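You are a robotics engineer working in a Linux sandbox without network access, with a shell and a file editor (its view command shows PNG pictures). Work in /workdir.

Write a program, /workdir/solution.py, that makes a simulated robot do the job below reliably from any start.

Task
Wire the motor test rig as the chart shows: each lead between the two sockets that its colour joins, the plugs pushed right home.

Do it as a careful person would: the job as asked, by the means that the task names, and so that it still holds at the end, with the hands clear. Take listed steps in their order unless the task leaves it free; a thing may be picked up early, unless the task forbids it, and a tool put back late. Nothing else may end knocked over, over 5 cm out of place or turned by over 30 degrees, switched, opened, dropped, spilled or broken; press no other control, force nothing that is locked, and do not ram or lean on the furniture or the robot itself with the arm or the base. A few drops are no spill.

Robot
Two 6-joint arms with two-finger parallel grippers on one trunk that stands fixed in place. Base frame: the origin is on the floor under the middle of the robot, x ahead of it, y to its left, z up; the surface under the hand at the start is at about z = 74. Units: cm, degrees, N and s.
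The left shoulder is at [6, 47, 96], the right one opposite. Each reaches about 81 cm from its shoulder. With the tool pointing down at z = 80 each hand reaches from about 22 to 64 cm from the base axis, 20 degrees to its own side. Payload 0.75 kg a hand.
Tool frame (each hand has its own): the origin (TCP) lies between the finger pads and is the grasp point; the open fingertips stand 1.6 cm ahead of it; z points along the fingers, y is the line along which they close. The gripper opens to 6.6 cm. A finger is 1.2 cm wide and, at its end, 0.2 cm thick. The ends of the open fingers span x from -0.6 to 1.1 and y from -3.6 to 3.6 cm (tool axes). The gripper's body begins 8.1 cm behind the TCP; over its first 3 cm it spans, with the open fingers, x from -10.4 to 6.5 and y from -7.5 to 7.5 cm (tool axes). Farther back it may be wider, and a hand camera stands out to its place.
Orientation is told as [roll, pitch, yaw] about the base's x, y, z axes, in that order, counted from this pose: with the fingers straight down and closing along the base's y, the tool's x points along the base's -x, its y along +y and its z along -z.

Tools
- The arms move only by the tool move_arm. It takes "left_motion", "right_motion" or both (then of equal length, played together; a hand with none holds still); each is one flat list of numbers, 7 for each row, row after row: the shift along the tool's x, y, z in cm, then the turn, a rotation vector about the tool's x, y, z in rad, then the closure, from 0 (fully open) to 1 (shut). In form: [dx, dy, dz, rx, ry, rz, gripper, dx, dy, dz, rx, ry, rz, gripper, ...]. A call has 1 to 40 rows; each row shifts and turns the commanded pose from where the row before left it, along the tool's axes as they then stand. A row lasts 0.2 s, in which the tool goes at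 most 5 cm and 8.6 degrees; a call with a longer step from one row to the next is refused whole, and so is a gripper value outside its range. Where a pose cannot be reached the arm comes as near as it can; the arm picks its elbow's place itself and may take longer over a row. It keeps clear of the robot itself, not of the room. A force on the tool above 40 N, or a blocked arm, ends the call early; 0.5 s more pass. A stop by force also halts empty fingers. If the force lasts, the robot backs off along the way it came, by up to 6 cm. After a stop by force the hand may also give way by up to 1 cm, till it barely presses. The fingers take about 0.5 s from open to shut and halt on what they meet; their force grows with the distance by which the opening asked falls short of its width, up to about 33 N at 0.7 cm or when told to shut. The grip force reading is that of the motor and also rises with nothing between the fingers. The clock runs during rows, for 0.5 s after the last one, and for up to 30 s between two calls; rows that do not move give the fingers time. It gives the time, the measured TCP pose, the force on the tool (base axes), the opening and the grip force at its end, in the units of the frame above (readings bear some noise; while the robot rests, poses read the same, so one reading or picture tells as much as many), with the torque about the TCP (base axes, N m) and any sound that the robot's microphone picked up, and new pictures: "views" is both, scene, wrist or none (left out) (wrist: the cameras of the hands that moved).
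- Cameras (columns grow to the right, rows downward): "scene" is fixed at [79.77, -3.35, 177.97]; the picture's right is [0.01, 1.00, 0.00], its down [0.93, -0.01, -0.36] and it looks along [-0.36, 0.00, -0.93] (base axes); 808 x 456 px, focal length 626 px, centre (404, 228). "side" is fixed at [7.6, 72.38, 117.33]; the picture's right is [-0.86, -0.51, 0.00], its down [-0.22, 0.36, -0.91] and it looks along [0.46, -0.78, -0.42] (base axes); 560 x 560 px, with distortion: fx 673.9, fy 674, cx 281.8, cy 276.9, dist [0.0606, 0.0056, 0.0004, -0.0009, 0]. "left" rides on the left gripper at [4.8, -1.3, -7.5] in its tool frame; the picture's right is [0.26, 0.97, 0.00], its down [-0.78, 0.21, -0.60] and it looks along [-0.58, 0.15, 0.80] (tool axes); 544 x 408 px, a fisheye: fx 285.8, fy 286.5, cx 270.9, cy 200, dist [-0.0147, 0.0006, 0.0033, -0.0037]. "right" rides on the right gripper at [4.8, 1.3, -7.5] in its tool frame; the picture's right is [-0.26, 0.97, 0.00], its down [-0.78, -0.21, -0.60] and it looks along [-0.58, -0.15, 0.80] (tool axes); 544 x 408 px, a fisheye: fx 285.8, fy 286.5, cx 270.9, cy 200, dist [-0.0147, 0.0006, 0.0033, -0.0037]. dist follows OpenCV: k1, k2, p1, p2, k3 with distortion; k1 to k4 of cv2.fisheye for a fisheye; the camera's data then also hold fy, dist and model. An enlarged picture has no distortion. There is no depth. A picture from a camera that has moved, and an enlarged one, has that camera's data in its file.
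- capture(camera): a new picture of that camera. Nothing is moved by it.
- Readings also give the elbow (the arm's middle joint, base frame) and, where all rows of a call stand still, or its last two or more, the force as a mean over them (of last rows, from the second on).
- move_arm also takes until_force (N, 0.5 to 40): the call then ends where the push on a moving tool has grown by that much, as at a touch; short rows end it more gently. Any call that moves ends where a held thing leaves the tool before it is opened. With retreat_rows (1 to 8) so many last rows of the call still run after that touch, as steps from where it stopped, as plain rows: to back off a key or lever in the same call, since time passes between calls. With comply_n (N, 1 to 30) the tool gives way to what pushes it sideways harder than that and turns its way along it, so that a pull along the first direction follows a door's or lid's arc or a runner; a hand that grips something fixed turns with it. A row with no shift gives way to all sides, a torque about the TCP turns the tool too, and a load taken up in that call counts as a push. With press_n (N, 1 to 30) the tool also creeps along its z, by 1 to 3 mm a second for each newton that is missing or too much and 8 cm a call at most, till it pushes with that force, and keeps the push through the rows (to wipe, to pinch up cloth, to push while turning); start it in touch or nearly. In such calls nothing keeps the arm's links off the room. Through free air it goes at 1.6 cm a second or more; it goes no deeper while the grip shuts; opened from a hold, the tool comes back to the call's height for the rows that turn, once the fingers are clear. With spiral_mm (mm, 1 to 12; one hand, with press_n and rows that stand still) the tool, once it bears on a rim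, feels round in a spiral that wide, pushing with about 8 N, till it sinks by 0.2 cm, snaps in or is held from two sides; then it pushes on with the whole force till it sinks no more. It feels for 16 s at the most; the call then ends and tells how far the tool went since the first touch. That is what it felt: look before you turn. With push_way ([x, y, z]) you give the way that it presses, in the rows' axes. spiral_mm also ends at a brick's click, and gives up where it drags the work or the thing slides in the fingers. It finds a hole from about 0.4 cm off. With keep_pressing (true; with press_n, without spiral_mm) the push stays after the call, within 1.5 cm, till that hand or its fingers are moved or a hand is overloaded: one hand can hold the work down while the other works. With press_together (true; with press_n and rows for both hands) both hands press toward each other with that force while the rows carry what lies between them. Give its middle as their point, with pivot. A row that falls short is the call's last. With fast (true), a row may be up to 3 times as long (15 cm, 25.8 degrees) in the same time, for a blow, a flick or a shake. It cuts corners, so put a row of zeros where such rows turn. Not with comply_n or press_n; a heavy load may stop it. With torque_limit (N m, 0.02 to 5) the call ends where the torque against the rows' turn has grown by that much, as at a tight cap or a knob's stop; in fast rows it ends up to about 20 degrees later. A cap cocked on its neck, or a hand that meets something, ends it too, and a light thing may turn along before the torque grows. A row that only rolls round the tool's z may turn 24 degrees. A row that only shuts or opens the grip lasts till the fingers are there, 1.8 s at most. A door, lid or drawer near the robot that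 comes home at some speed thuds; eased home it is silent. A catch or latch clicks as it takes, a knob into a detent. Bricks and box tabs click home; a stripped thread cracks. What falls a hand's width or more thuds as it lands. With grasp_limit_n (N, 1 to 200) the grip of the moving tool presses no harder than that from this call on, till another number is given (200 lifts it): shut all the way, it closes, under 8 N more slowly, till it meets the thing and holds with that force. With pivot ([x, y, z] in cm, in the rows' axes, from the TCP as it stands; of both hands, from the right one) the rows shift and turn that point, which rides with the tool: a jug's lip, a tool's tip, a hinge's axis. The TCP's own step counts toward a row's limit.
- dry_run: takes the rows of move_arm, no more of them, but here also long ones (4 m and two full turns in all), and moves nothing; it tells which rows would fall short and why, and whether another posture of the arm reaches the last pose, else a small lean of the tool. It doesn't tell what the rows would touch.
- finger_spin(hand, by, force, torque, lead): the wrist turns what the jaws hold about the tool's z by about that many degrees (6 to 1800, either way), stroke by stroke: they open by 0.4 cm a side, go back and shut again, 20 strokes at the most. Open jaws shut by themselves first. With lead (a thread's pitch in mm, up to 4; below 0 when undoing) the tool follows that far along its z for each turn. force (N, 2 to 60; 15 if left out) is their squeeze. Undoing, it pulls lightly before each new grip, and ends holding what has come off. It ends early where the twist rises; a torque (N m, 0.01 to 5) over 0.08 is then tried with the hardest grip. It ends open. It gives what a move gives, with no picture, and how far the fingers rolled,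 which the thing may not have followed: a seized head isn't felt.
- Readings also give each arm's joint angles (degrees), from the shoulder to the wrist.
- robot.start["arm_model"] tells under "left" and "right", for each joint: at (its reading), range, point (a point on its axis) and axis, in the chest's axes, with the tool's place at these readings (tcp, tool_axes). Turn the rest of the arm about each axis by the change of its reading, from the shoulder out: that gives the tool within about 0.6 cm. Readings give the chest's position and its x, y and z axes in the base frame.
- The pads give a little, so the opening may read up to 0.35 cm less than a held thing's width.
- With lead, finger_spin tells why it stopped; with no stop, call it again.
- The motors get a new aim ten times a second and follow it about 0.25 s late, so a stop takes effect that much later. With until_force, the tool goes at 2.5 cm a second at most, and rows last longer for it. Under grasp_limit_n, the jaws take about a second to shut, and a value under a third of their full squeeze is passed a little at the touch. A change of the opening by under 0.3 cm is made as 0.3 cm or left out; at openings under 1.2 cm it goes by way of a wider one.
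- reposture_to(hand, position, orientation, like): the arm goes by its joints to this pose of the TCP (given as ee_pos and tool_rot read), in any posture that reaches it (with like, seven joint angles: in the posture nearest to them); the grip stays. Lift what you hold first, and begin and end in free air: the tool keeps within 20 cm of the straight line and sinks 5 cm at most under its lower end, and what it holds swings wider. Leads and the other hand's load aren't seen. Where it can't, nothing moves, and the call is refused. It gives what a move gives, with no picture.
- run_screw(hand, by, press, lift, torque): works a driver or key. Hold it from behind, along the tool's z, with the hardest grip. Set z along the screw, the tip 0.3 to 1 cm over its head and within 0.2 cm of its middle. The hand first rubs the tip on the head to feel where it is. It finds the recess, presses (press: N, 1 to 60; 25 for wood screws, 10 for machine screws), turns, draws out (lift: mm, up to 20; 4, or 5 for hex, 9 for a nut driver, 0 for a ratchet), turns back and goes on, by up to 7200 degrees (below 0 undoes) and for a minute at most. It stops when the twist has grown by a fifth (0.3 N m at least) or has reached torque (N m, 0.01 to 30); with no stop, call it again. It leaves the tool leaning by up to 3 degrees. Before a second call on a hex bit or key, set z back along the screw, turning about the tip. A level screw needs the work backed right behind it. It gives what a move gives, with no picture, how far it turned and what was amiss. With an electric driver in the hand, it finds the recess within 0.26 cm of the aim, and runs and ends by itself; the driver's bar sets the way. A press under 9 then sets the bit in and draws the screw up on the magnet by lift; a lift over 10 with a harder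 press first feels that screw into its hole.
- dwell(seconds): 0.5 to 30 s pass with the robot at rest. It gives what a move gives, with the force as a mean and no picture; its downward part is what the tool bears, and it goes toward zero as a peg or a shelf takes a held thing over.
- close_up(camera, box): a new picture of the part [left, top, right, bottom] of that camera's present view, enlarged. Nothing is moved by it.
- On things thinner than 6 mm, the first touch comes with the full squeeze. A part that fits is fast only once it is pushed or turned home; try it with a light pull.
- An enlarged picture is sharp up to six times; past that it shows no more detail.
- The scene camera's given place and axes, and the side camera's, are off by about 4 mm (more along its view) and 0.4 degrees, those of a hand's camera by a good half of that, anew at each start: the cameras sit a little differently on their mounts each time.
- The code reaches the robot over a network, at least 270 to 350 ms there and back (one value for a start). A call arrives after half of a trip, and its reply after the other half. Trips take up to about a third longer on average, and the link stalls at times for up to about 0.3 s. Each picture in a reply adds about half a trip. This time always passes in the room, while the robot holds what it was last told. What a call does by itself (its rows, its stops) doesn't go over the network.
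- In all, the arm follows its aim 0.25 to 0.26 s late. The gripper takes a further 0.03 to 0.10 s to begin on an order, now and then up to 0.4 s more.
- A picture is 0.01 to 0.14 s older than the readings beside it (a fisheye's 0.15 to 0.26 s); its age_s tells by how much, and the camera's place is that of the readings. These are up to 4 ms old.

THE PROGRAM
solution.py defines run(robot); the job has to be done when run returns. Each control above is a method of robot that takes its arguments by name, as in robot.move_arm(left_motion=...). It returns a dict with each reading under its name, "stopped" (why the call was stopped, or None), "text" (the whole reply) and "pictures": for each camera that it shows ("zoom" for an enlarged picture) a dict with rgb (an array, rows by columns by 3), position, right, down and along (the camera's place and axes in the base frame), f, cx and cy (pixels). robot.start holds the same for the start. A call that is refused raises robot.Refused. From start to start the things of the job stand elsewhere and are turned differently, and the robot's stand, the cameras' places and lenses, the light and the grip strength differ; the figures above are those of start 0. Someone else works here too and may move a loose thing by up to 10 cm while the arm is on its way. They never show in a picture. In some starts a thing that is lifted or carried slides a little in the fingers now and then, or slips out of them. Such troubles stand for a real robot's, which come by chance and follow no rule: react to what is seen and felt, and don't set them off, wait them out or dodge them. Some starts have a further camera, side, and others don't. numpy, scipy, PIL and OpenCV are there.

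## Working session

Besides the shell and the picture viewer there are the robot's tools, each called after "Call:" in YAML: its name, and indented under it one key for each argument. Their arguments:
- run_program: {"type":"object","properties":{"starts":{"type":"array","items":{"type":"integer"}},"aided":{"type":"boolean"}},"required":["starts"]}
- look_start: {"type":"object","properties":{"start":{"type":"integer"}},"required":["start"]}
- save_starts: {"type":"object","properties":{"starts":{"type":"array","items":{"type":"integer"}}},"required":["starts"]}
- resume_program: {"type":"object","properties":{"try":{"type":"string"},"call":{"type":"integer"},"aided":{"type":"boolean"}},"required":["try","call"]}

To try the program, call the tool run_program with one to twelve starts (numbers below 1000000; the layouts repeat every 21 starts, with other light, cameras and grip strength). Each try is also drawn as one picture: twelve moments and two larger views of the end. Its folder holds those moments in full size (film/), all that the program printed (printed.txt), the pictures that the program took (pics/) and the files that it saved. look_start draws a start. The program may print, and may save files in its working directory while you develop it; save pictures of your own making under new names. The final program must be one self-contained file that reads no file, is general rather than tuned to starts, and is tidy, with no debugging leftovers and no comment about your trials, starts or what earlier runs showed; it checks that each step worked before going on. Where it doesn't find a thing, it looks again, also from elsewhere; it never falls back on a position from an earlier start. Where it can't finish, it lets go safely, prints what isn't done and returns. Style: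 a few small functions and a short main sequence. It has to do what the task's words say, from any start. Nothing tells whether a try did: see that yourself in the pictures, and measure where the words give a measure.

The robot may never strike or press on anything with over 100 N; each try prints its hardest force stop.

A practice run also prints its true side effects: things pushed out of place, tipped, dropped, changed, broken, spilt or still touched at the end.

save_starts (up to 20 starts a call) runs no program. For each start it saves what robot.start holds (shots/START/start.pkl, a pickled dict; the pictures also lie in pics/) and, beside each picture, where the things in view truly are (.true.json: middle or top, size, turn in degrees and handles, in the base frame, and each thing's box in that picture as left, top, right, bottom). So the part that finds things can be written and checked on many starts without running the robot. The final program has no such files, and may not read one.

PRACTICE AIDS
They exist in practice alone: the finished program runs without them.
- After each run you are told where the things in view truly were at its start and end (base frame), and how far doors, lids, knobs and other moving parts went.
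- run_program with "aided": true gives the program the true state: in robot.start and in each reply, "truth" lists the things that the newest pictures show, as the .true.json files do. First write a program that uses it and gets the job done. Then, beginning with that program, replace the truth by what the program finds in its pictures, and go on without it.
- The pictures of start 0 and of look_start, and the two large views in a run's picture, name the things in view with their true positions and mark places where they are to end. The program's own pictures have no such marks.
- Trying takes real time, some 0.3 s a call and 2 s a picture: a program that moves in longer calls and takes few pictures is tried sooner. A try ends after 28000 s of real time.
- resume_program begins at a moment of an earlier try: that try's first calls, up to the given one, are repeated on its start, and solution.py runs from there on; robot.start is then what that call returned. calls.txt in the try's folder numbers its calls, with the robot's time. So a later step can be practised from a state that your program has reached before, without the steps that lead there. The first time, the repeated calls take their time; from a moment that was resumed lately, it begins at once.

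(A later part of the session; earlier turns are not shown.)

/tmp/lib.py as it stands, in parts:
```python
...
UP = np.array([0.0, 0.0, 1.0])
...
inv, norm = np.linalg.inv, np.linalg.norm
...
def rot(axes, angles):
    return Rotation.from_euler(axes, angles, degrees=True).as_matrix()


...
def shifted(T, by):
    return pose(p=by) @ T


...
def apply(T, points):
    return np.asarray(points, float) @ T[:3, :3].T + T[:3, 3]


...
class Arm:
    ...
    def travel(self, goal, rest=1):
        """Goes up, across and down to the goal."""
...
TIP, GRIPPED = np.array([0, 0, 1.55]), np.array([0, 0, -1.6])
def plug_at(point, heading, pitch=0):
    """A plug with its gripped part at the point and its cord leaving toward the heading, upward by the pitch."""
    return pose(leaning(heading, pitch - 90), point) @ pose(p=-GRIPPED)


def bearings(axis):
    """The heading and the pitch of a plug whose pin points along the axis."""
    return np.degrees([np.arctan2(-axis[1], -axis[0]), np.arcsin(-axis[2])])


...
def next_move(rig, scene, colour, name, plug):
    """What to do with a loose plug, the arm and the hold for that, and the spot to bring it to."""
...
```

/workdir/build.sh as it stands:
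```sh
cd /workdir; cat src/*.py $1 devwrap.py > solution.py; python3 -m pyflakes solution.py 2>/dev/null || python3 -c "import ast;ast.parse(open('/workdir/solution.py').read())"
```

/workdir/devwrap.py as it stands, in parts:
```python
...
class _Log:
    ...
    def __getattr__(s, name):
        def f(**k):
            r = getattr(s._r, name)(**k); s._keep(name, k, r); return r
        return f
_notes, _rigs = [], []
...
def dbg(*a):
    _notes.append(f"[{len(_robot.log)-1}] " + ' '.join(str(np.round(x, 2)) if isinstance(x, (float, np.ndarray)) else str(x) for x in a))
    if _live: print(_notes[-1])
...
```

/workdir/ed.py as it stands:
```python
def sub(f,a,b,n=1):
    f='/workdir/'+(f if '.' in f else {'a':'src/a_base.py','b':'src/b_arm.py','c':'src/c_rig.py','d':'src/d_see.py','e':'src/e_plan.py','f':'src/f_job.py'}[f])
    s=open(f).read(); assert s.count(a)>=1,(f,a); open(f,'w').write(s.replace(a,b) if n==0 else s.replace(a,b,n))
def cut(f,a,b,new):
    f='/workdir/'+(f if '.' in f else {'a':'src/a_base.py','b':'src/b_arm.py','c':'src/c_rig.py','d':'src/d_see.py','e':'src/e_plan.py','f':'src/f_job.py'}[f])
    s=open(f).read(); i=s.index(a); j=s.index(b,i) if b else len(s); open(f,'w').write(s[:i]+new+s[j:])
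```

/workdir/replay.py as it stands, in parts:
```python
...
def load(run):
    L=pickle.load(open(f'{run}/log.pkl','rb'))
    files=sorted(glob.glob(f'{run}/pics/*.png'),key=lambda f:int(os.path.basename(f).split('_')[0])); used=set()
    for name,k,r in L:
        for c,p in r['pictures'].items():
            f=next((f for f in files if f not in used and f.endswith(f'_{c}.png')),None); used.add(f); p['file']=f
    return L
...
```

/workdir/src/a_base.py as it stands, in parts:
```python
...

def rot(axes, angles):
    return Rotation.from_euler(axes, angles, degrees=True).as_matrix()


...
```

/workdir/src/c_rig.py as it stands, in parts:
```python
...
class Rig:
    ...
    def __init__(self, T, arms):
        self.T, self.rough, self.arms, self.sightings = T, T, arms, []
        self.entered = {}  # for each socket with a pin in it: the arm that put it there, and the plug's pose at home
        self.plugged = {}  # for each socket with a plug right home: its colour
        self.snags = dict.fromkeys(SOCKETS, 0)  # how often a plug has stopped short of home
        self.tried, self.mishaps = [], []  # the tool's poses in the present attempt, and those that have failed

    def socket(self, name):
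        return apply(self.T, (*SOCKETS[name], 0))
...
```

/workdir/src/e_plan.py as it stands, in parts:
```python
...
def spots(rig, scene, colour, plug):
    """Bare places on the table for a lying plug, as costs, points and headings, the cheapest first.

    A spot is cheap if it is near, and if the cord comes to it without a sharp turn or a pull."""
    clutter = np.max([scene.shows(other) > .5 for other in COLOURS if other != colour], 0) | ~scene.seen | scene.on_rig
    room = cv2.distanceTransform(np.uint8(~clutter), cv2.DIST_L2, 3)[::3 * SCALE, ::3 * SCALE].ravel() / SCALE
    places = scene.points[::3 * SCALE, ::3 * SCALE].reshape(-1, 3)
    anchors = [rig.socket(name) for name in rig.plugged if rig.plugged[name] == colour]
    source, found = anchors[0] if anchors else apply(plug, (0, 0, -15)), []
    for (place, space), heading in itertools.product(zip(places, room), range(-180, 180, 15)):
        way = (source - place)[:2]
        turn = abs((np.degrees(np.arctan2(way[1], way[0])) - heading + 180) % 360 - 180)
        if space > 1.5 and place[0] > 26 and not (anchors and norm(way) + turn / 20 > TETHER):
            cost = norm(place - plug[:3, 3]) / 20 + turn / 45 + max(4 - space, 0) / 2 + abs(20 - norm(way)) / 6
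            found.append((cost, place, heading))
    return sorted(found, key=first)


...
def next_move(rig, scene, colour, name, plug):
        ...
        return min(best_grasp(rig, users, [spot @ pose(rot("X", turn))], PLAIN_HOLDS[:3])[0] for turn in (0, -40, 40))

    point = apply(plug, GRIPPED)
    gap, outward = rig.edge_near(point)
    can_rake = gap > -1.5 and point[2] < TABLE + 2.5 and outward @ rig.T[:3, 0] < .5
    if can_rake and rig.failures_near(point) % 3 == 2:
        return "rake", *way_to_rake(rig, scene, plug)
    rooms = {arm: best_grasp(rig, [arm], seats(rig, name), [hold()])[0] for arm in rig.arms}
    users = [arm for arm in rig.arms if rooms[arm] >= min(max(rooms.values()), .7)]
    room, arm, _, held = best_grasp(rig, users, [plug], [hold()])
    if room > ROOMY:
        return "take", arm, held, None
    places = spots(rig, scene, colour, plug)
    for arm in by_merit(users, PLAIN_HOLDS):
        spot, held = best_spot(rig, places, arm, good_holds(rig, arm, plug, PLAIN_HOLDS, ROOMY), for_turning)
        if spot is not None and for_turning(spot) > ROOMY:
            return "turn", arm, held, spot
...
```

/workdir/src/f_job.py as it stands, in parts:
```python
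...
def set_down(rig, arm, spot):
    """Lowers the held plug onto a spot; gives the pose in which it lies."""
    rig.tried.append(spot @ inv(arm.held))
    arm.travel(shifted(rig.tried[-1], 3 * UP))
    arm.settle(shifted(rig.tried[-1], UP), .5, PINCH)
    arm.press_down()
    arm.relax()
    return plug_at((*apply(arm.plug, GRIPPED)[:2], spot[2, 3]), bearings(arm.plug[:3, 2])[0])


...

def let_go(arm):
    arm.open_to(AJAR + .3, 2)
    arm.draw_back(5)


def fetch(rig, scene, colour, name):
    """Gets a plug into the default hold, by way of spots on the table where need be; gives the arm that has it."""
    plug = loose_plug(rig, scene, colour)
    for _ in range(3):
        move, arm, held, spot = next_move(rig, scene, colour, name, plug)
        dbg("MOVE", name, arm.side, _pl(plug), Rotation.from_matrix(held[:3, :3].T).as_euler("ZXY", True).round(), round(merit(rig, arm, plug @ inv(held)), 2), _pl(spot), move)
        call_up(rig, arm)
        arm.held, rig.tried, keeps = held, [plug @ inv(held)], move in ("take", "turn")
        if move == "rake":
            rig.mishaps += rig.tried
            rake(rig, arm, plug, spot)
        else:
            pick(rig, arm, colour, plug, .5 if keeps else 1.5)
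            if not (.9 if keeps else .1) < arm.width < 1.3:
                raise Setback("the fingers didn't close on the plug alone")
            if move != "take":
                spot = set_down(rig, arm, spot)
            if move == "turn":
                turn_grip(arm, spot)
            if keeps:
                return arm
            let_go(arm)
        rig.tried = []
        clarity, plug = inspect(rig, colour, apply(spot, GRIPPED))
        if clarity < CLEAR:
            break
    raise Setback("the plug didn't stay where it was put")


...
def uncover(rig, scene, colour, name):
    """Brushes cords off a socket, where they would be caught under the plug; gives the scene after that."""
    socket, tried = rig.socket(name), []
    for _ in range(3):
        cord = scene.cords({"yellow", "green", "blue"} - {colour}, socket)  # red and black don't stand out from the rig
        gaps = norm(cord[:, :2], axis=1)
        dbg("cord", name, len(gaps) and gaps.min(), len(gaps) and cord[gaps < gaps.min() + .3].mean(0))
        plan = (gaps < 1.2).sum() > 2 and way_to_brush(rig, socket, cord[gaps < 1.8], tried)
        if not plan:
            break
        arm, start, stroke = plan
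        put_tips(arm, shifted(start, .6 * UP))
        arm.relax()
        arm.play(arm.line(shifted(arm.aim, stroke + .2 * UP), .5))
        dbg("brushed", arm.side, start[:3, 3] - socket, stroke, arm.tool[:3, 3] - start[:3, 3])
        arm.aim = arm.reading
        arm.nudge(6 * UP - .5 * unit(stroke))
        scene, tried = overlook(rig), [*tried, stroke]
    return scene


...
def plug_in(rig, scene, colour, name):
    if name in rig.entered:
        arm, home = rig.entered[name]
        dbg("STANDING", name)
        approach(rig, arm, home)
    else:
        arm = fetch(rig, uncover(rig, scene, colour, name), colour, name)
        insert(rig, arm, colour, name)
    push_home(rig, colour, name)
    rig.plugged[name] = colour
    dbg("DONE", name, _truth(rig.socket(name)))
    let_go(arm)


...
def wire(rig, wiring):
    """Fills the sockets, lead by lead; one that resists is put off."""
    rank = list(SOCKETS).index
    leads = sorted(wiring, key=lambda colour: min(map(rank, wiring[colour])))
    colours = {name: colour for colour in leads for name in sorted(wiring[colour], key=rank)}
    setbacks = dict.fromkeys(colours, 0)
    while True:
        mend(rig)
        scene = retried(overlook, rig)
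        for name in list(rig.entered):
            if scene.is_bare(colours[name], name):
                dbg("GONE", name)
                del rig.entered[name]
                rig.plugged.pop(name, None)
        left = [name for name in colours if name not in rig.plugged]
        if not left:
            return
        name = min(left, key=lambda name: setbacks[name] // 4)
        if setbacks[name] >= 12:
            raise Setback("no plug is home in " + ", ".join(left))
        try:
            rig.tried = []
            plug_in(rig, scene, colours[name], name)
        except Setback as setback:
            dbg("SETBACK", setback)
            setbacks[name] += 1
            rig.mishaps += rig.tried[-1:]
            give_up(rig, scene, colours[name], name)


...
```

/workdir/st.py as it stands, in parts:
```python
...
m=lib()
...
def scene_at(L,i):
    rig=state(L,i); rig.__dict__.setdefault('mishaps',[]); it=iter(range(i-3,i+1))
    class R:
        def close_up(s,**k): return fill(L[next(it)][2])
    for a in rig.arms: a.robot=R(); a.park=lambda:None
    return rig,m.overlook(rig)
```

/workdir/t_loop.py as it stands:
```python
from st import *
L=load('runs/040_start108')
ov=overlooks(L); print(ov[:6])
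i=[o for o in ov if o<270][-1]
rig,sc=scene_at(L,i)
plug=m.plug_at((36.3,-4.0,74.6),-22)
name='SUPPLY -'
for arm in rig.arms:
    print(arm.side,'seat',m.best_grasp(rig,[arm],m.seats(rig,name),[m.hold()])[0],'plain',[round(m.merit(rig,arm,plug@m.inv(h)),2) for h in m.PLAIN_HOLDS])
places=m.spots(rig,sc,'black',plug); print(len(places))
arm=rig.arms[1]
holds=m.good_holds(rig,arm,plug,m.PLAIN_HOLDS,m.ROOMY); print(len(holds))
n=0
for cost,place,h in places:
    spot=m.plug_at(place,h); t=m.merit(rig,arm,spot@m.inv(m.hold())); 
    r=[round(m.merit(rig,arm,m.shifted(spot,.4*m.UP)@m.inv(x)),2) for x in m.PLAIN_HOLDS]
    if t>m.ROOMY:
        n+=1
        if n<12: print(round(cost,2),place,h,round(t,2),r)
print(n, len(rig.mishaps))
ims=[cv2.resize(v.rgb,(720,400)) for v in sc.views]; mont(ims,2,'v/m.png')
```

View /workdir/v/m.png

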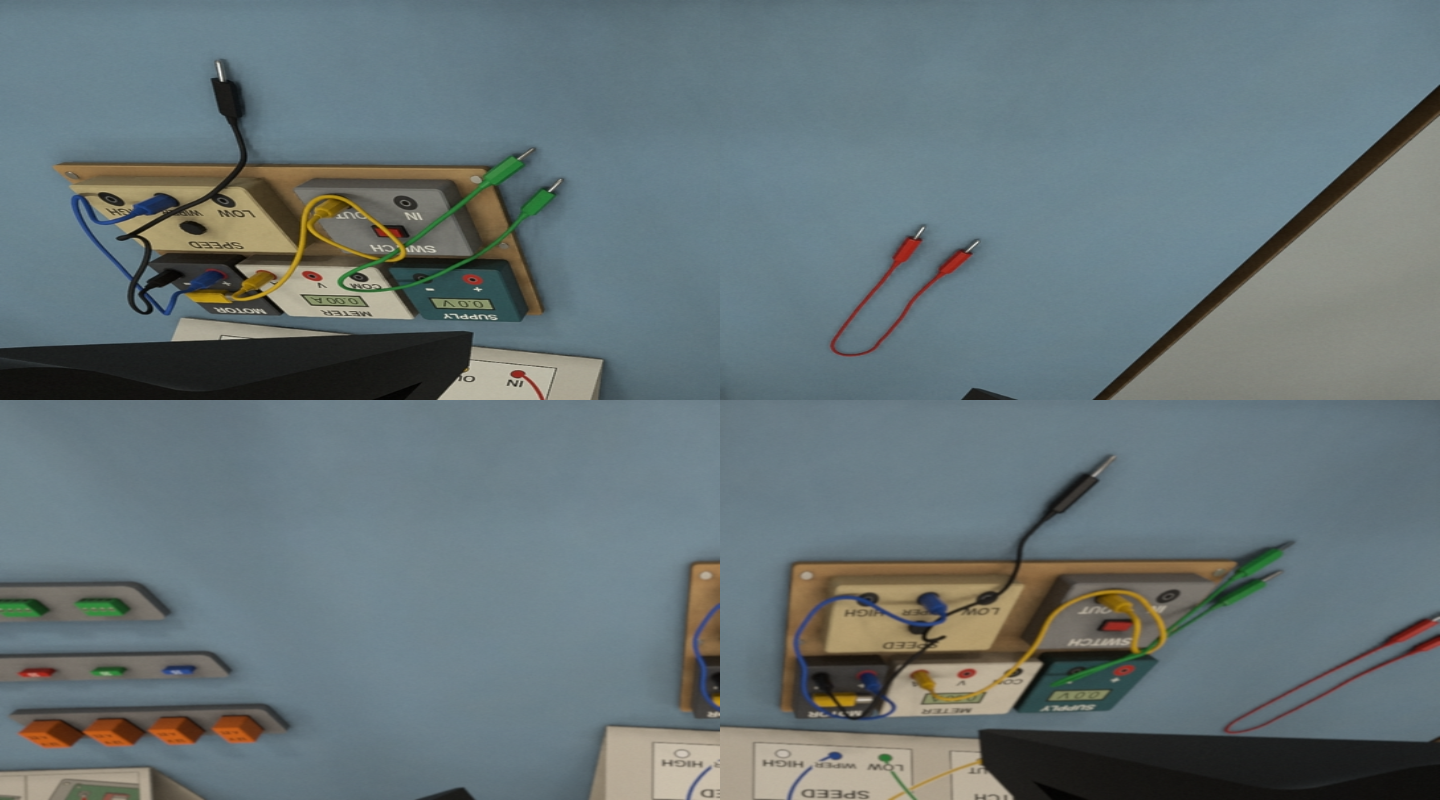

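```bash
cd /workdir && sed -i 's/^arm=rig.arms\[1\]/arm=rig.arms[0]/' t_loop.py && python3 t_loop.py | sed 's/np.float64//g'
```

```text
[4, 183, 264, 346, 426, 504]
left seat 1.51556649635399 plain [(-3.43), (-3.54), (0.47), (-3.78), (1.52), (1.52), (1.14)]
right seat 0.6248171901755156 plain [(0.33), (-0.2), (1.52), (-1.93), (1.52), (1.52), (1.14)]
2622
3
2.96 [36.   -8.6  74.55] 90 0.5 [(-3.36), (1.29), (-3.43), (0.5), (-3.43), (-3.62), (-4.47)]
3.02 [ 36.   -11.6   74.55] 90 1.17 [(-3.43), (0.63), (-3.43), (1.22), (-3.43), (-3.61), (-4.5)]
3.11 [ 36.   -14.6   74.55] 90 0.6 [(-3.43), (-3.53), (-3.43), (0.65), (-3.43), (-3.6), (-4.52)]
3.24 [36.   -5.6  74.55] 90 0.5 [(0.79), (0.5), (-3.43), (0.5), (-3.43), (-3.63), (-4.43)]
3.26 [ 33.   -11.6   74.55] 75 1.02 [(-3.43), (0.64), (-3.43), (1.07), (-3.43), (-3.62), (-4.05)]
3.44 [ 36.   -14.6   74.55] 105 0.68 [(-3.56), (-3.3), (-3.67), (0.72), (-3.72), (-3.71), (-4.85)]
3.45 [33.   -8.6  74.55] 75 1.26 [(0.15), (1.31), (-3.43), (1.27), (-3.43), (-3.63), (-4.01)]
3.56 [ 33.   -14.6   74.55] 90 0.96 [(-3.43), (0.21), (-3.43), (1.01), (-3.43), (-3.6), (-4.59)]
3.59 [ 33.   -11.6   74.55] 90 1.3 [(-3.43), (1.04), (-3.43), (1.32), (-3.43), (-3.61), (-4.57)]
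3.63 [36.   -2.6  74.55] 90 1.26 [(0.5), (0.51), (-3.1), (1.26), (-3.44), (-3.64), (-4.4)]
3.76 [33.   -5.6  74.55] 75 1.28 [(1.05), (1.52), (-3.43), (1.28), (-3.44), (-3.64), (-3.98)]
28 4
```

```bash
cd /workdir && python3 - <<'E'
from ed import *
sub('c','''        self.tried, self.mishaps = [], []  # the tool's poses in the present attempt, and those that have failed
''','''        self.tried, self.mishaps = [], []  # the tool's poses in the present attempt, and those that have failed
        self.laid = []  # the spots on which the present plug has been laid out
''')
sub('e','''    A spot is cheap if it is near, and if the cord comes to it without a sharp turn or a pull."""''',
'''    A spot is cheap if it is near and not yet tried, and if the cord comes to it without a sharp turn or a pull."""''')
sub('e','''            found.append((cost, place, heading))''','''            cost += 2 * sum(norm(apply(T, GRIPPED) - place) < 7 and T[:3, 2] @ rot("Z", heading)[:, 0] < -.7 for T in rig.laid)
            found.append((cost, place, heading))''')
sub('e','''    users = [arm for arm in rig.arms if rooms[arm] >= min(max(rooms.values()), .7)]''',
'''    users = [arm for arm in rig.arms if rooms[arm] >= min(max(rooms.values()), .7 if len(rig.laid) < 2 else .2)]''')
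sub('f','''            let_go(arm)
        rig.tried = []
''','''            let_go(arm)
        rig.tried, rig.laid = [], rig.laid + [aim] * (move == "lay out")
''')
sub('f','''        move, arm, held, spot = next_move(rig, scene, colour, name, plug)
''','''        move, arm, held, spot = next_move(rig, scene, colour, name, plug)
        aim = spot
''')
sub('f','''    rig.plugged[name] = colour
    dbg("DONE"''','''    rig.plugged[name], rig.laid = colour, []
    dbg("DONE"''')
sub('f','''        plan = (gaps < 1.2).sum() > 2 and''','''        plan = (gaps < (1.8 if rig.snags[name] else 1.2)).sum() > 2 and''')
sub('f','''        name = min(left, key=lambda name: setbacks[name] // 4)
        if setbacks[name] >= 12:''','''        name = min(left, key=lambda name: (setbacks[name] + rig.snags[name]) // 4)
        if setbacks[name] + rig.snags[name] >= 12:''')
E
grep -n "aim = spot" -B6 -A28 src/f_job.py
```

```text
190-
191-def fetch(rig, scene, colour, name):
192-    """Gets a plug into the default hold, by way of spots on the table where need be; gives the arm that has it."""
193-    plug = loose_plug(rig, scene, colour)
194-    for _ in range(3):
195-        move, arm, held, spot = next_move(rig, scene, colour, name, plug)
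196:        aim = spot
197-        dbg("MOVE", name, arm.side, _pl(plug), Rotation.from_matrix(held[:3, :3].T).as_euler("ZXY", True).round(), round(merit(rig, arm, plug @ inv(held)), 2), _pl(spot), move)
198-        call_up(rig, arm)
199-        arm.held, rig.tried, keeps = held, [plug @ inv(held)], move in ("take", "turn")
200-        if move == "rake":
201-            rig.mishaps += rig.tried
202-            rake(rig, arm, plug, spot)
203-        else:
204-            pick(rig, arm, colour, plug, .5 if keeps else 1.5)
205-            if not (.9 if keeps else .1) < arm.width < 1.3:
206-                raise Setback("the fingers didn't close on the plug alone")
207-            if move != "take":
208-                spot = set_down(rig, arm, spot)
209-            if move == "turn":
210-                turn_grip(arm, spot)
211-            if keeps:
212-                return arm
213-            let_go(arm)
214-        rig.tried, rig.laid = [], rig.laid + [aim] * (move == "lay out")
215-        clarity, plug = inspect(rig, colour, apply(spot, GRIPPED))
216-        if clarity < CLEAR:
217-            break
218-    raise Setback("the plug didn't stay where it was put")
219-
220-
221-# ---------------------------------------------------------------- plugging in
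222-
223-def uncover(rig, scene, colour, name):
224-    """Brushes cords off a socket, where they would be caught under the plug; gives the scene after that."""
```

```bash
cd /workdir && python3 - <<'E'
from ed import *
sub('f','''        aim = spot
''','')
sub('f','''        rig.tried, rig.laid = [], rig.laid + [aim] * (move == "lay out")
''','''        rig.tried = []
''')
sub('f','''    rig.tried.append(spot @ inv(arm.held))
    arm.travel(shifted(rig.tried[-1], 3 * UP))''','''    rig.tried.append(spot @ inv(arm.held))
    rig.laid.append((apply(spot, GRIPPED), bearings(spot[:3, 2])[0]))
    arm.travel(shifted(rig.tried[-1], 3 * UP))''')
sub('c','''# the spots on which the present plug has been laid out''','''# the points and the headings at which the present plug has been set down''')
sub('e','''            cost += 2 * sum(norm(apply(T, GRIPPED) - place) < 7 and T[:3, 2] @ rot("Z", heading)[:, 0] < -.7 for T in rig.laid)
            found.append((cost, place, heading))''','''            repeats = sum(norm(point - place) < 7 and between(other, heading) < 40 for point, other in rig.laid)
            found.append((cost + 2 * repeats, place, heading))''')
sub('e','''abs((np.degrees(np.arctan2(way[1], way[0])) - heading + 180) % 360 - 180)''','''between(np.degrees(np.arctan2(way[1], way[0])), heading)''')
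sub('e','len(rig.laid) < 2','len(rig.laid) < 4')
sub('a','''def rot(axes, angles):''','''def between(heading, other):
    return abs((heading - other + 180) % 360 - 180)


def rot(axes, angles):''')
s=open('devwrap.py').read()
s=s.replace("        def f(**k):\n","        def f(**k):\n            if len(s.log) > 1150: raise RuntimeError('call cap')\n",1)
open('devwrap.py','w').write(s)
E
cat > t_loop2.py <<'E'
from st import *
L=load('runs/040_start108')
i=264
rig,sc=scene_at(L,i); rig.laid=[]
plug=m.plug_at((36.3,-4.0,74.6),-22)
import time
for k in range(5):
    t=time.time(); move,arm,held,spot=m.next_move(rig,sc,'black','SUPPLY -',plug)
    print(move,arm.side,None if spot is None else (m.apply(spot,m.GRIPPED),m.bearings(spot[:3,2])),time.time()-t)
    if spot is not None: rig.laid.append((m.apply(spot,m.GRIPPED),m.bearings(spot[:3,2])[0]))
E
python3 t_loop2.py; sh build.sh; python3 t_fake.py 2>&1 | tail -3; tail -5 t_fake.py; rm -rf old/src_041; cp -r src old/src_041
```

```text
lay out right (array([36.  , -2.6 , 74.55]), array([-45.,   0.])) 1.736149549484253
lay out right (array([36.  ,  0.4 , 74.55]), array([-0.,  0.])) 2.5462429523468018
lay out right (array([36.  ,  6.4 , 74.55]), array([-60.,   0.])) 2.8427371978759766
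lay out right (array([33.  , -2.6 , 74.55]), array([-90.,   0.])) 3.517596960067749
turn right (array([ 36.  , -26.6 ,  74.55]), array([-0.,  0.])) 0.3771491050720215
regrasp 1 1.04 [-0.04  0.02 -0.93] 
  bear 14 [ 53.81 -27.8   75.87] [0 0 2] False 
mended False
try: m.push_home(rig,'green','METER COM')
except m.Setback as e: print('SETBACK',e)
print(rig.entered.keys(),rig.snags['METER COM'])

arm.tugged=True; rig.arms=[arm]; rig.plugged={'MOTOR -':'black'}; m._pl=lambda T:''; m.mend(rig); print('mended',arm.tugged)
```

Call:
run_program:
  starts: [123,129,139,136,133,122,126,127,128,130,131,132]
  aided: true

```text
start 123: the program ran to its end; ended at 1676 s after 902 calls; force stops 0; side effects: none; picture: runs/041_start123/film.png
truly, at the start (base frame, cm): red lead middle [44.6, 25.4, 74.2]; red plug middle [35.8, 31.2, 74.6], turned -125.0 degrees; red plug middle [33.4, 27.7, 74.6], turned -125.0 degrees; yellow lead middle [57.9, 14.6, 74.2]; yellow plug middle [49.0, 21.5, 74.6], turned -117.0 degrees; yellow plug middle [47.1, 17.7, 74.6], turned -117.0 degrees; green lead middle [43.8, 8.2, 74.2]; green plug middle [32.8, 10.6, 74.6], turned -91.0 degrees; green plug middle [32.7, 6.4, 74.6], turned -91.0 degrees; blue lead middle [41.0, -25.5, 74.2]; blue plug middle [32.8, -17.5, 74.6], turned -103.0 degrees; blue plug middle [31.9, -21.6, 74.6], turned -103.0 degrees; black lead middle [51.6, -38.4, 74.2]; black plug middle [42.8, -31.4, 74.6], turned -118.0 degrees; black plug middle [40.9, -35.1, 74.6], turned -118.0 degrees; wiring chart middle [76.9, -1.9, 87.3], turned -86.0 degrees
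truly, at the end (base frame, cm): red lead middle [51.1, 0.4, 81.8]; red plug middle [44.6, 0.0, 79.3], turned 115.0 degrees; red plug middle [54.0, 1.8, 79.3], turned -160.0 degrees; yellow lead middle [53.3, -6.9, 81.3]; yellow plug middle [54.0, -15.0, 79.3], turned -124.0 degrees; yellow plug middle [44.6, -4.4, 79.3], turned -110.0 degrees; green lead middle [46.6, -8.5, 81.4]; green plug middle [54.0, -7.4, 79.3], turned -78.0 degrees; green plug middle [44.6, -12.6, 79.3], turned -121.0 degrees; blue lead middle [50.1, -22.7, 80.4]; blue plug middle [54.0, -19.2, 79.3], turned -21.0 degrees; blue plug middle [44.6, -16.6, 79.3], turned -20.0 degrees; black lead middle [53.5, -14.2, 80.6]; black plug middle [54.0, -22.8, 79.3], turned -31.0 degrees; black plug middle [54.0, -2.2, 79.3], turned 78.0 degrees
All five leads are plugged in as the chart shows.

start 129: the program ran to its end; ended at 1441 s after 812 calls; force stops 0; side effects: none; picture: runs/041_start129/film.png
truly, at the start (base frame, cm): red lead middle [61.9, 30.9, 74.2]; red plug middle [52.1, 35.9, 74.6], turned -111.0 degrees; red plug middle [50.5, 32.0, 74.6], turned -104.0 degrees; yellow lead middle [45.7, 22.4, 74.2]; yellow plug middle [35.1, 17.9, 74.6], turned -56.0 degrees; yellow plug middle [37.7, 14.7, 74.6], turned -56.0 degrees; green lead middle [54.1, 24.1, 74.3]; green plug middle [43.2, 22.2, 74.6], turned -67.0 degrees; green plug middle [44.5, 18.0, 74.6], turned -68.0 degrees; blue lead middle [61.4, -27.0, 74.2]; blue plug middle [52.5, -24.9, 74.6], turned -77.0 degrees; blue plug middle [53.4, -29.0, 74.6], turned -77.0 degrees; black lead middle [56.5, -46.5, 74.2]; black plug middle [48.6, -38.6, 74.6], turned -124.0 degrees; black plug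 middle [46.2, -42.1, 74.6], turned -124.0 degrees; wiring chart middle [77.6, -7.8, 87.3], turned -99.0 degrees
truly, at the end (base frame, cm): red lead middle [51.0, 5.1, 82.0]; red plug middle [44.6, 5.0, 79.3], turned 92.0 degrees; red plug middle [54.0, 6.8, 79.3], turned -167.0 degrees; yellow lead middle [48.4, -3.4, 82.0]; yellow plug middle [54.0, -10.0, 79.3], turned -152.0 degrees; yellow plug middle [44.6, 0.6, 79.3], turned -98.0 degrees; green lead middle [49.1, -3.2, 81.7]; green plug middle [54.0, -2.4, 79.3], turned 67.0 degrees; green plug middle [44.6, -7.6, 79.3], turned 11.0 degrees; blue lead middle [47.9, -15.9, 85.9]; blue plug middle [54.0, -14.2, 79.3], turned -23.0 degrees; blue plug middle [44.6, -11.6, 79.3], turned -94.0 degrees; black lead middle [57.6, -6.9, 83.4]; black plug middle [54.0, -17.8, 79.3], turned -31.0 degrees; black plug middle [54.0, 2.8, 79.3], turned 71.0 degrees
All five leads are plugged in as the chart shows.

start 139: the program ran to its end; ended at 1711 s after 976 calls; force stops 0; side effects: none; picture: runs/041_start139/film.png
truly, at the start (base frame, cm): red lead middle [58.1, 39.8, 74.2]; red plug middle [48.2, 34.6, 74.6], turned -52.0 degrees; red plug middle [50.8, 31.3, 74.6], turned -52.0 degrees; yellow lead middle [42.6, 19.8, 74.2]; yellow plug middle [32.0, 16.1, 74.6], turned -60.0 degrees; yellow plug middle [34.1, 12.5, 74.6], turned -60.0 degrees; green lead middle [54.0, 24.4, 74.3]; green plug middle [43.5, 20.4, 74.6], turned -59.0 degrees; green plug middle [45.7, 16.8, 74.6], turned -59.0 degrees; blue lead middle [39.7, -19.7, 74.2]; blue plug middle [30.5, -16.1, 74.6], turned -51.0 degrees; blue plug middle [33.2, -19.4, 74.6], turned -51.0 degrees; black lead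 middle [55.1, -42.4, 74.2]; black plug middle [47.2, -34.5, 74.6], turned -124.0 degrees; black plug middle [44.8, -38.0, 74.6], turned -124.0 degrees
truly, at the end (base frame, cm): red lead middle [51.0, 5.6, 81.9]; red plug middle [44.6, 5.0, 79.3], turned 92.0 degrees; red plug middle [54.0, 6.8, 79.3], turned -168.0 degrees; yellow lead middle [49.6, -6.1, 81.9]; yellow plug middle [54.0, -10.0, 79.3], turned -141.0 degrees; yellow plug middle [44.6, 0.6, 79.3], turned -101.0 degrees; green lead middle [51.7, -3.9, 81.7]; green plug middle [44.6, -7.6, 79.3], turned 60.0 degrees; green plug middle [54.0, -2.4, 79.5], turned 112.0 degrees; blue lead middle [51.5, -17.5, 80.4]; blue plug middle [44.6, -11.6, 79.3], turned -98.0 degrees; blue plug middle [54.0, -14.2, 79.3], turned -91.0 degrees; black lead middle [51.0, -7.3, 82.1]; black plug middle [54.0, -17.8, 79.3], turned -30.0 degrees; black plug middle [54.0, 2.8, 79.3], turned 68.0 degrees
All five leads are plugged in as the chart shows.

start 136: the program ran to its end; ended at 1504 s after 840 calls; force stops 0; side effects: none; picture: runs/041_start136/film.png
truly, at the start (base frame, cm): red lead middle [50.1, 39.5, 74.2]; red plug middle [41.4, 46.6, 74.6], turned -119.0 degrees; red plug middle [39.4, 42.9, 74.6], turned -119.0 degrees; yellow lead middle [45.0, 26.2, 74.2]; yellow plug middle [36.8, 23.2, 74.6], turned -94.0 degrees; yellow plug middle [36.5, 19.1, 74.6], turned -94.0 degrees; green lead middle [60.4, 26.4, 74.2]; green plug middle [50.4, 28.6, 74.6], turned -87.0 degrees; green plug middle [50.6, 24.4, 74.6], turned -87.0 degrees; blue lead middle [58.7, -22.1, 74.2]; blue plug middle [48.9, -16.7, 74.6], turned -108.0 degrees; blue plug middle [47.6, -20.7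, 74.6], turned -108.0 degrees; black lead middle [63.6, -35.3, 74.2]; black plug middle [54.2, -29.1, 74.6], turned -113.0 degrees; black plug middle [52.6, -33.0, 74.6], turned -113.0 degrees; wiring chart middle [76.2, 10.2, 87.3], turned -87.0 degrees
truly, at the end (base frame, cm): red lead middle [52.5, 20.1, 81.4]; red plug middle [54.0, 16.8, 79.3], turned 114.0 degrees; red plug middle [44.6, 15.0, 79.3], turned -53.0 degrees; yellow lead middle [52.0, 6.6, 80.9]; yellow plug middle [44.6, 10.6, 79.3], turned -178.0 degrees; yellow plug middle [54.0, 0.0, 79.3], turned -101.0 degrees; green lead middle [53.1, 9.3, 83.4]; green plug middle [44.6, 2.4, 79.3], turned -109.0 degrees; green plug middle [54.0, 7.6, 79.3], turned -70.0 degrees; blue lead middle [51.7, -7.1, 80.8]; blue plug middle [54.0, -4.2, 79.3], turned -79.0 degrees; blue plug middle [44.6, -1.6, 79.3], turned 10.0 degrees; black lead middle [51.2, 0.9, 81.3]; black plug middle [54.0, -7.8, 79.3], turned -21.0 degrees; black plug middle [54.0, 12.8, 79.3], turned -166.0 degrees
All five leads are plugged in as the chart shows.

start 133: the program ran to its end; ended at 2069 s after 1150 calls; force stops 0; side effects: rig red lead is still touched; rig green lead is still touched; rig black lead is still touched; picture: runs/041_start133/film.png
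truly, at the start (base frame, cm): red lead middle [52.5, 36.7, 74.2]; red plug middle [41.3, 38.2, 74.6], turned -87.0 degrees; red plug middle [41.5, 34.0, 74.6], turned -87.0 degrees; yellow lead middle [66.4, 24.1, 74.2]; yellow plug middle [55.2, 24.9, 74.6], turned -83.0 degrees; yellow plug middle [55.7, 20.7, 74.6], turned -83.0 degrees; green lead middle [58.2, 17.6, 74.2]; green plug middle [47.1, 19.8, 74.6], turned -85.0 degrees; green plug middle [47.4, 15.6, 74.6], turned -85.0 degrees; blue lead middle [51.3, -27.4, 74.2]; blue plug middle [40.9, -23.2, 74.6], turned -101.0 degrees; blue plug middle [40.1, -27.4, 74.6], turned -101.0 degrees; black lead middle [50.3, -36.2, 74.2]; black plug middle [39.4, -33.4, 74.6], turned -94.0 degrees; black plug middle [39.1, -37.6, 74.6], turned -94.0 degrees
truly, at the end (base frame, cm): red lead middle [51.4, 5.3, 81.7]; red plug middle [44.6, 5.0, 79.3], turned 93.0 degrees; red plug middle [54.0, 6.8, 79.3], turned -167.0 degrees; yellow lead middle [51.7, -2.9, 80.1]; yellow plug middle [54.0, -10.0, 79.3], turned -60.0 degrees; yellow plug middle [44.6, 0.6, 79.3], turned -178.0 degrees; green lead middle [52.4, -4.1, 80.8]; green plug middle [54.0, -2.4, 79.3], turned 45.0 degrees; green plug middle [44.6, -7.6, 79.3], turned 79.0 degrees; blue lead middle [52.3, -16.9, 80.4]; blue plug middle [54.0, -14.2, 79.3], turned -31.0 degrees; blue plug middle [44.6, -11.6, 79.3], turned -55.0 degrees; black lead middle [52.8, -9.3, 80.0]; black plug middle [54.0, -17.8, 79.3], turned -33.0 degrees; black plug middle [54.0, 2.8, 79.3], turned 67.0 degrees; wiring chart middle [78.6, -8.4, 87.3], turned -82.0 degrees
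EXC s).tolist()}, **options)
  File "solution.py", line 1462, in f
    if len(s.log) > 1150: raise RuntimeError('call cap')
                          ^^^^^^^^^^^^^^^^^^^^^^^^^^^^^^
RuntimeError: call cap

start 122: the program ran to its end; ended at 1475 s after 798 calls; force stops 0; side effects: none; picture: runs/041_start122/film.png
truly, at the start (base frame, cm): red lead middle [46.6, 26.4, 74.2]; red plug middle [35.6, 24.4, 74.6], turned -69.0 degrees; red plug middle [37.0, 20.5, 74.6], turned -69.0 degrees; yellow lead middle [61.5, 29.6, 74.3]; yellow plug middle [50.4, 28.2, 74.6], turned -72.0 degrees; yellow plug middle [51.7, 24.2, 74.6], turned -72.0 degrees; green lead middle [56.8, 19.6, 74.2]; green plug middle [45.6, 19.8, 74.6], turned -80.0 degrees; green plug middle [46.3, 15.7, 74.6], turned -80.0 degrees; blue lead middle [44.1, -22.9, 74.2]; blue plug middle [33.8, -18.0, 74.6], turned -98.0 degrees; blue plug middle [33.2, -22.2, 74.6], turned -98.0 degrees; black lead middle [54.4, -31.9, 74.2]; black plug middle [43.2, -31.9, 74.6], turned -79.0 degrees; black plug middle [44.0, -36.1, 74.6], turned -79.0 degrees
truly, at the end (base frame, cm): red lead middle [50.7, 5.4, 82.1]; red plug middle [44.6, 5.0, 79.2], turned 92.0 degrees; red plug middle [54.0, 6.8, 79.3], turned -165.0 degrees; yellow lead middle [46.5, -3.0, 81.2]; yellow plug middle [54.0, -10.0, 79.3], turned 113.0 degrees; yellow plug middle [44.6, 0.6, 79.3], turned -97.0 degrees; green lead middle [49.2, 0.3, 82.8]; green plug middle [44.6, -7.6, 79.3], turned -154.0 degrees; green plug middle [54.0, -2.4, 79.3], turned -112.0 degrees; blue lead middle [50.6, -16.7, 80.5]; blue plug middle [54.0, -14.2, 79.3], turned -88.0 degrees; blue plug middle [44.6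, -11.6, 79.3], turned 52.0 degrees; black lead middle [54.7, -9.3, 82.9]; black plug middle [54.0, -17.8, 79.2], turned -22.0 degrees; black plug middle [54.0, 2.8, 79.3], turned 70.0 degrees
All five leads are plugged in as the chart shows.

start 126: the program ran to its end; ended at 1445 s after 793 calls; force stops 0; side effects: none; picture: runs/041_start126/film.png
truly, at the start (base frame, cm): red lead middle [46.6, 34.0, 74.2]; red plug middle [35.5, 32.4, 74.6], turned -71.0 degrees; red plug middle [36.9, 28.4, 74.6], turned -71.0 degrees; yellow lead middle [51.6, 23.9, 74.2]; yellow plug middle [40.3, 23.7, 74.6], turned -78.0 degrees; yellow plug middle [41.2, 19.5, 74.6], turned -78.0 degrees; green lead middle [50.5, 15.7, 74.2]; green plug middle [40.0, 11.9, 74.6], turned -59.0 degrees; green plug middle [42.2, 8.3, 74.6], turned -59.0 degrees; blue lead middle [43.0, -27.3, 74.2]; blue plug middle [31.6, -27.7, 74.6], turned -55.0 degrees; blue plug middle [33.9, -31.1, 74.6], turned -55.0 degrees; black lead middle [68.2, -35.3, 74.2]; black plug middle [57.9, -39.7, 74.6], turned -56.0 degrees; black plug middle [60.2, -43.2, 74.6], turned -56.0 degrees
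truly, at the end (base frame, cm): red lead middle [49.6, 3.0, 88.8]; red plug middle [44.6, 0.0, 79.3], turned 169.0 degrees; red plug middle [54.0, 1.8, 79.3], turned -160.0 degrees; yellow lead middle [50.7, -7.2, 80.5]; yellow plug middle [54.0, -15.0, 79.3], turned -97.0 degrees; yellow plug middle [44.6, -4.4, 79.3], turned -169.0 degrees; green lead middle [50.6, -4.6, 82.5]; green plug middle [44.6, -12.6, 79.3], turned -123.0 degrees; green plug middle [54.0, -7.4, 79.3], turned -79.0 degrees; blue lead middle [51.1, -16.1, 82.1]; blue plug middle [44.6, -16.6, 79.3], turned 178.0 degrees; blue plug middle [54.0, -19.2, 79.3], turned -31.0 degrees; black lead middle [57.2, -11.7, 82.5]; black plug middle [54.0, -22.8, 79.3], turned -22.0 degrees; black plug middle [54.0, -2.2, 79.5], turned 75.0 degrees
All five leads are plugged in as the chart shows.

start 127: the program ran to its end; ended at 1438 s after 797 calls; force stops 0; side effects: none; picture: runs/041_start127/film.png
truly, at the start (base frame, cm): red lead middle [61.2, 43.5, 74.2]; red plug middle [51.3, 38.3, 74.6], turned -51.0 degrees; red plug middle [53.9, 35.0, 74.6], turned -51.0 degrees; yellow lead middle [46.6, 29.7, 74.2]; yellow plug middle [35.7, 27.3, 74.6], turned -67.0 degrees; yellow plug middle [37.3, 23.4, 74.6], turned -67.0 degrees; green lead middle [54.7, 14.5, 74.2]; green plug middle [44.5, 19.1, 74.6], turned -104.0 degrees; green plug middle [43.5, 15.1, 74.6], turned -104.0 degrees; blue lead middle [40.0, -17.9, 74.2]; blue plug middle [33.8, -12.0, 74.6], turned -63.0 degrees; blue plug middle [35.7, -15.7, 74.6], turned -63.0 degrees; black lead middle [44.6, -39.8, 74.2]; black plug middle [36.5, -32.1, 74.6], turned -123.0 degrees; black plug middle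 [34.3, -35.6, 74.6], turned -123.0 degrees
truly, at the end (base frame, cm): red lead middle [50.8, 5.9, 81.8]; red plug middle [44.6, 5.0, 79.3], turned 91.0 degrees; red plug middle [54.0, 6.8, 79.3], turned -168.0 degrees; yellow lead middle [47.3, -2.9, 80.2]; yellow plug middle [54.0, -10.0, 79.3], turned -152.0 degrees; yellow plug middle [44.6, 0.6, 79.3], turned -101.0 degrees; green lead middle [49.5, 0.2, 82.5]; green plug middle [44.6, -7.6, 79.3], turned -157.0 degrees; green plug middle [54.0, -2.4, 79.3], turned -114.0 degrees; blue lead middle [50.9, -14.5, 82.0]; blue plug middle [44.6, -11.6, 79.3], turned -98.0 degrees; blue plug middle [54.0, -14.2, 79.3], turned -56.0 degrees; black lead middle [57.6, -6.8, 83.3]; black plug middle [54.0, -17.8, 79.3], turned -30.0 degrees; black plug middle [54.0, 2.8, 79.2], turned 69.0 degrees
All five leads are plugged in as the chart shows.

start 128: the program ran to its end; ended at 1945 s after 1045 calls; force stops 0; side effects: none; picture: runs/041_start128/film.png
truly, at the start (base frame, cm): red lead middle [53.3, 24.9, 74.4]; red plug middle [45.0, 32.6, 74.6], turned -122.0 degrees; red plug middle [42.9, 29.1, 74.6], turned -119.0 degrees; yellow lead middle [54.8, 18.0, 74.4]; yellow plug middle [44.1, 20.9, 74.6], turned -93.0 degrees; yellow plug middle [43.5, 16.8, 74.6], turned -94.0 degrees; green lead middle [60.2, 11.4, 74.2]; green plug middle [49.2, 13.7, 74.6], turned -91.0 degrees; green plug middle [49.1, 9.5, 74.6], turned -92.0 degrees; blue lead middle [62.4, -31.4, 74.2]; blue plug middle [53.1, -31.2, 74.6], turned -54.0 degrees; blue plug middle [55.6, -34.6, 74.6], turned -54.0 degrees; black lead middle [49.4, -36.0, 74.2]; black plug middle [41.6, -28.0, 74.6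], turned -125.0 degrees; black plug middle [39.2, -31.4, 74.6], turned -125.0 degrees
truly, at the end (base frame, cm): red lead middle [48.9, -1.7, 82.5]; red plug middle [44.6, 0.0, 79.2], turned 0.0 degrees; red plug middle [54.0, 1.8, 79.3], turned -172.0 degrees; yellow lead middle [53.2, -7.3, 80.7]; yellow plug middle [54.0, -15.0, 79.3], turned -143.0 degrees; yellow plug middle [44.6, -4.4, 79.3], turned -168.0 degrees; green lead middle [47.6, -6.3, 83.4]; green plug middle [44.6, -12.6, 79.3], turned -118.0 degrees; green plug middle [54.0, -7.4, 79.3], turned 43.0 degrees; blue lead middle [52.9, -21.5, 81.3]; blue plug middle [54.0, -19.2, 79.3], turned -31.0 degrees; blue plug middle [44.6, -16.6, 79.3], turned -99.0 degrees; black lead middle [53.5, -13.8, 80.5]; black plug middle [54.0, -22.8, 79.3], turned -32.0 degrees; black plug middle [54.0, -2.2, 79.3], turned 76.0 degrees
All five leads are plugged in as the chart shows.

start 130: the program ran to its end; ended at 1696 s after 918 calls; force stops 0; side effects: none; picture: runs/041_start130/film.png
truly, at the start (base frame, cm): red lead middle [45.7, 15.6, 74.2]; red plug middle [34.7, 17.0, 74.6], turned -90.0 degrees; red plug middle [34.7, 12.8, 74.6], turned -90.0 degrees; yellow lead middle [65.4, 22.9, 74.2]; yellow plug middle [54.4, 20.4, 74.6], turned -66.0 degrees; yellow plug middle [56.1, 16.6, 74.6], turned -66.0 degrees; green lead middle [58.1, 10.8, 74.2]; green plug middle [47.1, 12.9, 74.6], turned -90.0 degrees; green plug middle [47.1, 8.7, 74.6], turned -90.0 degrees; blue lead middle [43.1, -27.4, 74.2]; blue plug middle [34.3, -20.1, 74.6], turned -105.0 degrees; blue plug middle [33.2, -24.1, 74.6], turned -105.0 degrees; black lead middle [70.4, -43.2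, 74.2]; black plug middle [59.4, -41.3, 74.6], turned -89.0 degrees; black plug middle [59.5, -45.4, 74.6], turned -89.0 degrees
truly, at the end (base frame, cm): red lead middle [52.5, 4.0, 79.9]; red plug middle [44.6, 0.0, 79.3], turned -144.0 degrees; red plug middle [54.0, 1.8, 79.3], turned -167.0 degrees; yellow lead middle [49.8, -7.7, 80.3]; yellow plug middle [54.0, -15.0, 79.3], turned -57.0 degrees; yellow plug middle [44.6, -4.4, 79.3], turned -110.0 degrees; green lead middle [51.3, -5.2, 82.0]; green plug middle [44.6, -12.6, 79.3], turned -166.0 degrees; green plug middle [54.0, -7.4, 79.3], turned -90.0 degrees; blue lead middle [51.2, -22.3, 79.9]; blue plug middle [54.0, -19.2, 79.3], turned -30.0 degrees; blue plug middle [44.6, -16.6, 79.3], turned -65.0 degrees; black lead middle [57.6, -11.9, 83.7]; black plug middle [54.0, -22.8, 79.3], turned -31.0 degrees; black plug middle [54.0, -2.2, 79.3], turned 78.0 degrees
All five leads are plugged in as the chart shows.

start 131: the program ran to its end; ended at 1424 s after 772 calls; force stops 0; side effects: none; picture: runs/041_start131/film.png
truly, at the start (base frame, cm): red lead middle [48.1, 29.7, 74.2]; red plug middle [38.2, 35.0, 74.6], turned -107.0 degrees; red plug middle [36.9, 31.0, 74.6], turned -107.0 degrees; yellow lead middle [48.2, 15.2, 74.3]; yellow plug middle [37.6, 18.0, 74.6], turned -101.0 degrees; yellow plug middle [36.8, 13.8, 74.6], turned -101.0 degrees; green lead middle [55.6, 21.5, 74.2]; green plug middle [44.5, 19.8, 74.6], turned -71.0 degrees; green plug middle [45.9, 15.9, 74.6], turned -71.0 degrees; blue lead middle [48.6, -28.8, 74.2]; blue plug middle [38.1, -24.9, 74.6], turned -100.0 degrees; blue plug middle [37.4, -29.1, 74.6], turned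 -100.0 degrees; black lead middle [56.7, -38.4, 74.2]; black plug middle [46.6, -33.6, 74.6], turned -104.0 degrees; black plug middle [45.5, -37.7, 74.6], turned -104.0 degrees
truly, at the end (base frame, cm): red lead middle [52.6, 8.1, 80.2]; red plug middle [44.6, 5.0, 79.3], turned 137.0 degrees; red plug middle [54.0, 6.8, 79.3], turned -165.0 degrees; yellow lead middle [47.3, -2.8, 80.8]; yellow plug middle [54.0, -10.0, 79.3], turned -105.0 degrees; yellow plug middle [44.6, 0.6, 79.3], turned -176.0 degrees; green lead middle [49.0, 0.0, 82.9]; green plug middle [44.6, -7.6, 79.3], turned -165.0 degrees; green plug middle [54.0, -2.4, 79.3], turned -114.0 degrees; blue lead middle [50.9, -7.7, 83.3]; blue plug middle [54.0, -14.2, 79.3], turned -20.0 degrees; blue plug middle [44.6, -11.6, 79.3], turned -55.0 degrees; black lead middle [57.4, -6.8, 83.2]; black plug middle [54.0, -17.8, 79.3], turned -30.0 degrees; black plug middle [54.0, 2.8, 79.3], turned 70.0 degrees
All five leads are plugged in as the chart shows.

start 132: the program ran to its end; ended at 1558 s after 888 calls; force stops 0; side effects: none; picture: runs/041_start132/film.png
truly, at the start (base frame, cm): red lead middle [47.1, 15.8, 74.2]; red plug middle [37.6, 21.9, 74.6], turned -112.0 degrees; red plug middle [36.1, 18.0, 74.6], turned -112.0 degrees; yellow lead middle [67.5, 27.7, 74.3]; yellow plug middle [58.9, 28.9, 74.6], turned -114.0 degrees; yellow plug middle [57.2, 25.1, 74.6], turned -114.0 degrees; green lead middle [61.4, 19.0, 74.2]; green plug middle [50.2, 18.8, 74.6], turned -78.0 degrees; green plug middle [51.0, 14.7, 74.6], turned -78.0 degrees; blue lead middle [40.6, -19.7, 74.2]; blue plug middle [32.5, -13.6, 74.6], turned -68.0 degrees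; blue plug middle [34.1, -17.5, 74.6], turned -68.0 degrees; black lead middle [55.8, -36.7, 74.2]; black plug middle [44.7, -34.8, 74.6], turned -89.0 degrees; black plug middle [44.8, -39.0, 74.6], turned -89.0 degrees
truly, at the end (base frame, cm): red lead middle [50.9, 5.3, 82.0]; red plug middle [44.6, 5.0, 79.3], turned 71.0 degrees; red plug middle [54.0, 6.8, 79.3], turned -167.0 degrees; yellow lead middle [47.3, -6.2, 81.7]; yellow plug middle [54.0, -10.0, 79.3], turned -107.0 degrees; yellow plug middle [44.6, 0.6, 79.3], turned -178.0 degrees; green lead middle [49.8, 0.0, 82.5]; green plug middle [44.6, -7.6, 79.3], turned -163.0 degrees; green plug middle [54.0, -2.4, 79.3], turned -114.0 degrees; blue lead middle [50.5, -16.2, 80.8]; blue plug middle [44.6, -11.6, 79.3], turned -145.0 degrees; blue plug middle [54.0, -14.2, 79.3], turned -91.0 degrees; black lead middle [57.5, -7.1, 84.0]; black plug middle [54.0, -17.8, 79.3], turned -20.0 degrees; black plug middle [54.0, 2.8, 79.3], turned 70.0 degrees
All five leads are plugged in as the chart shows.
```

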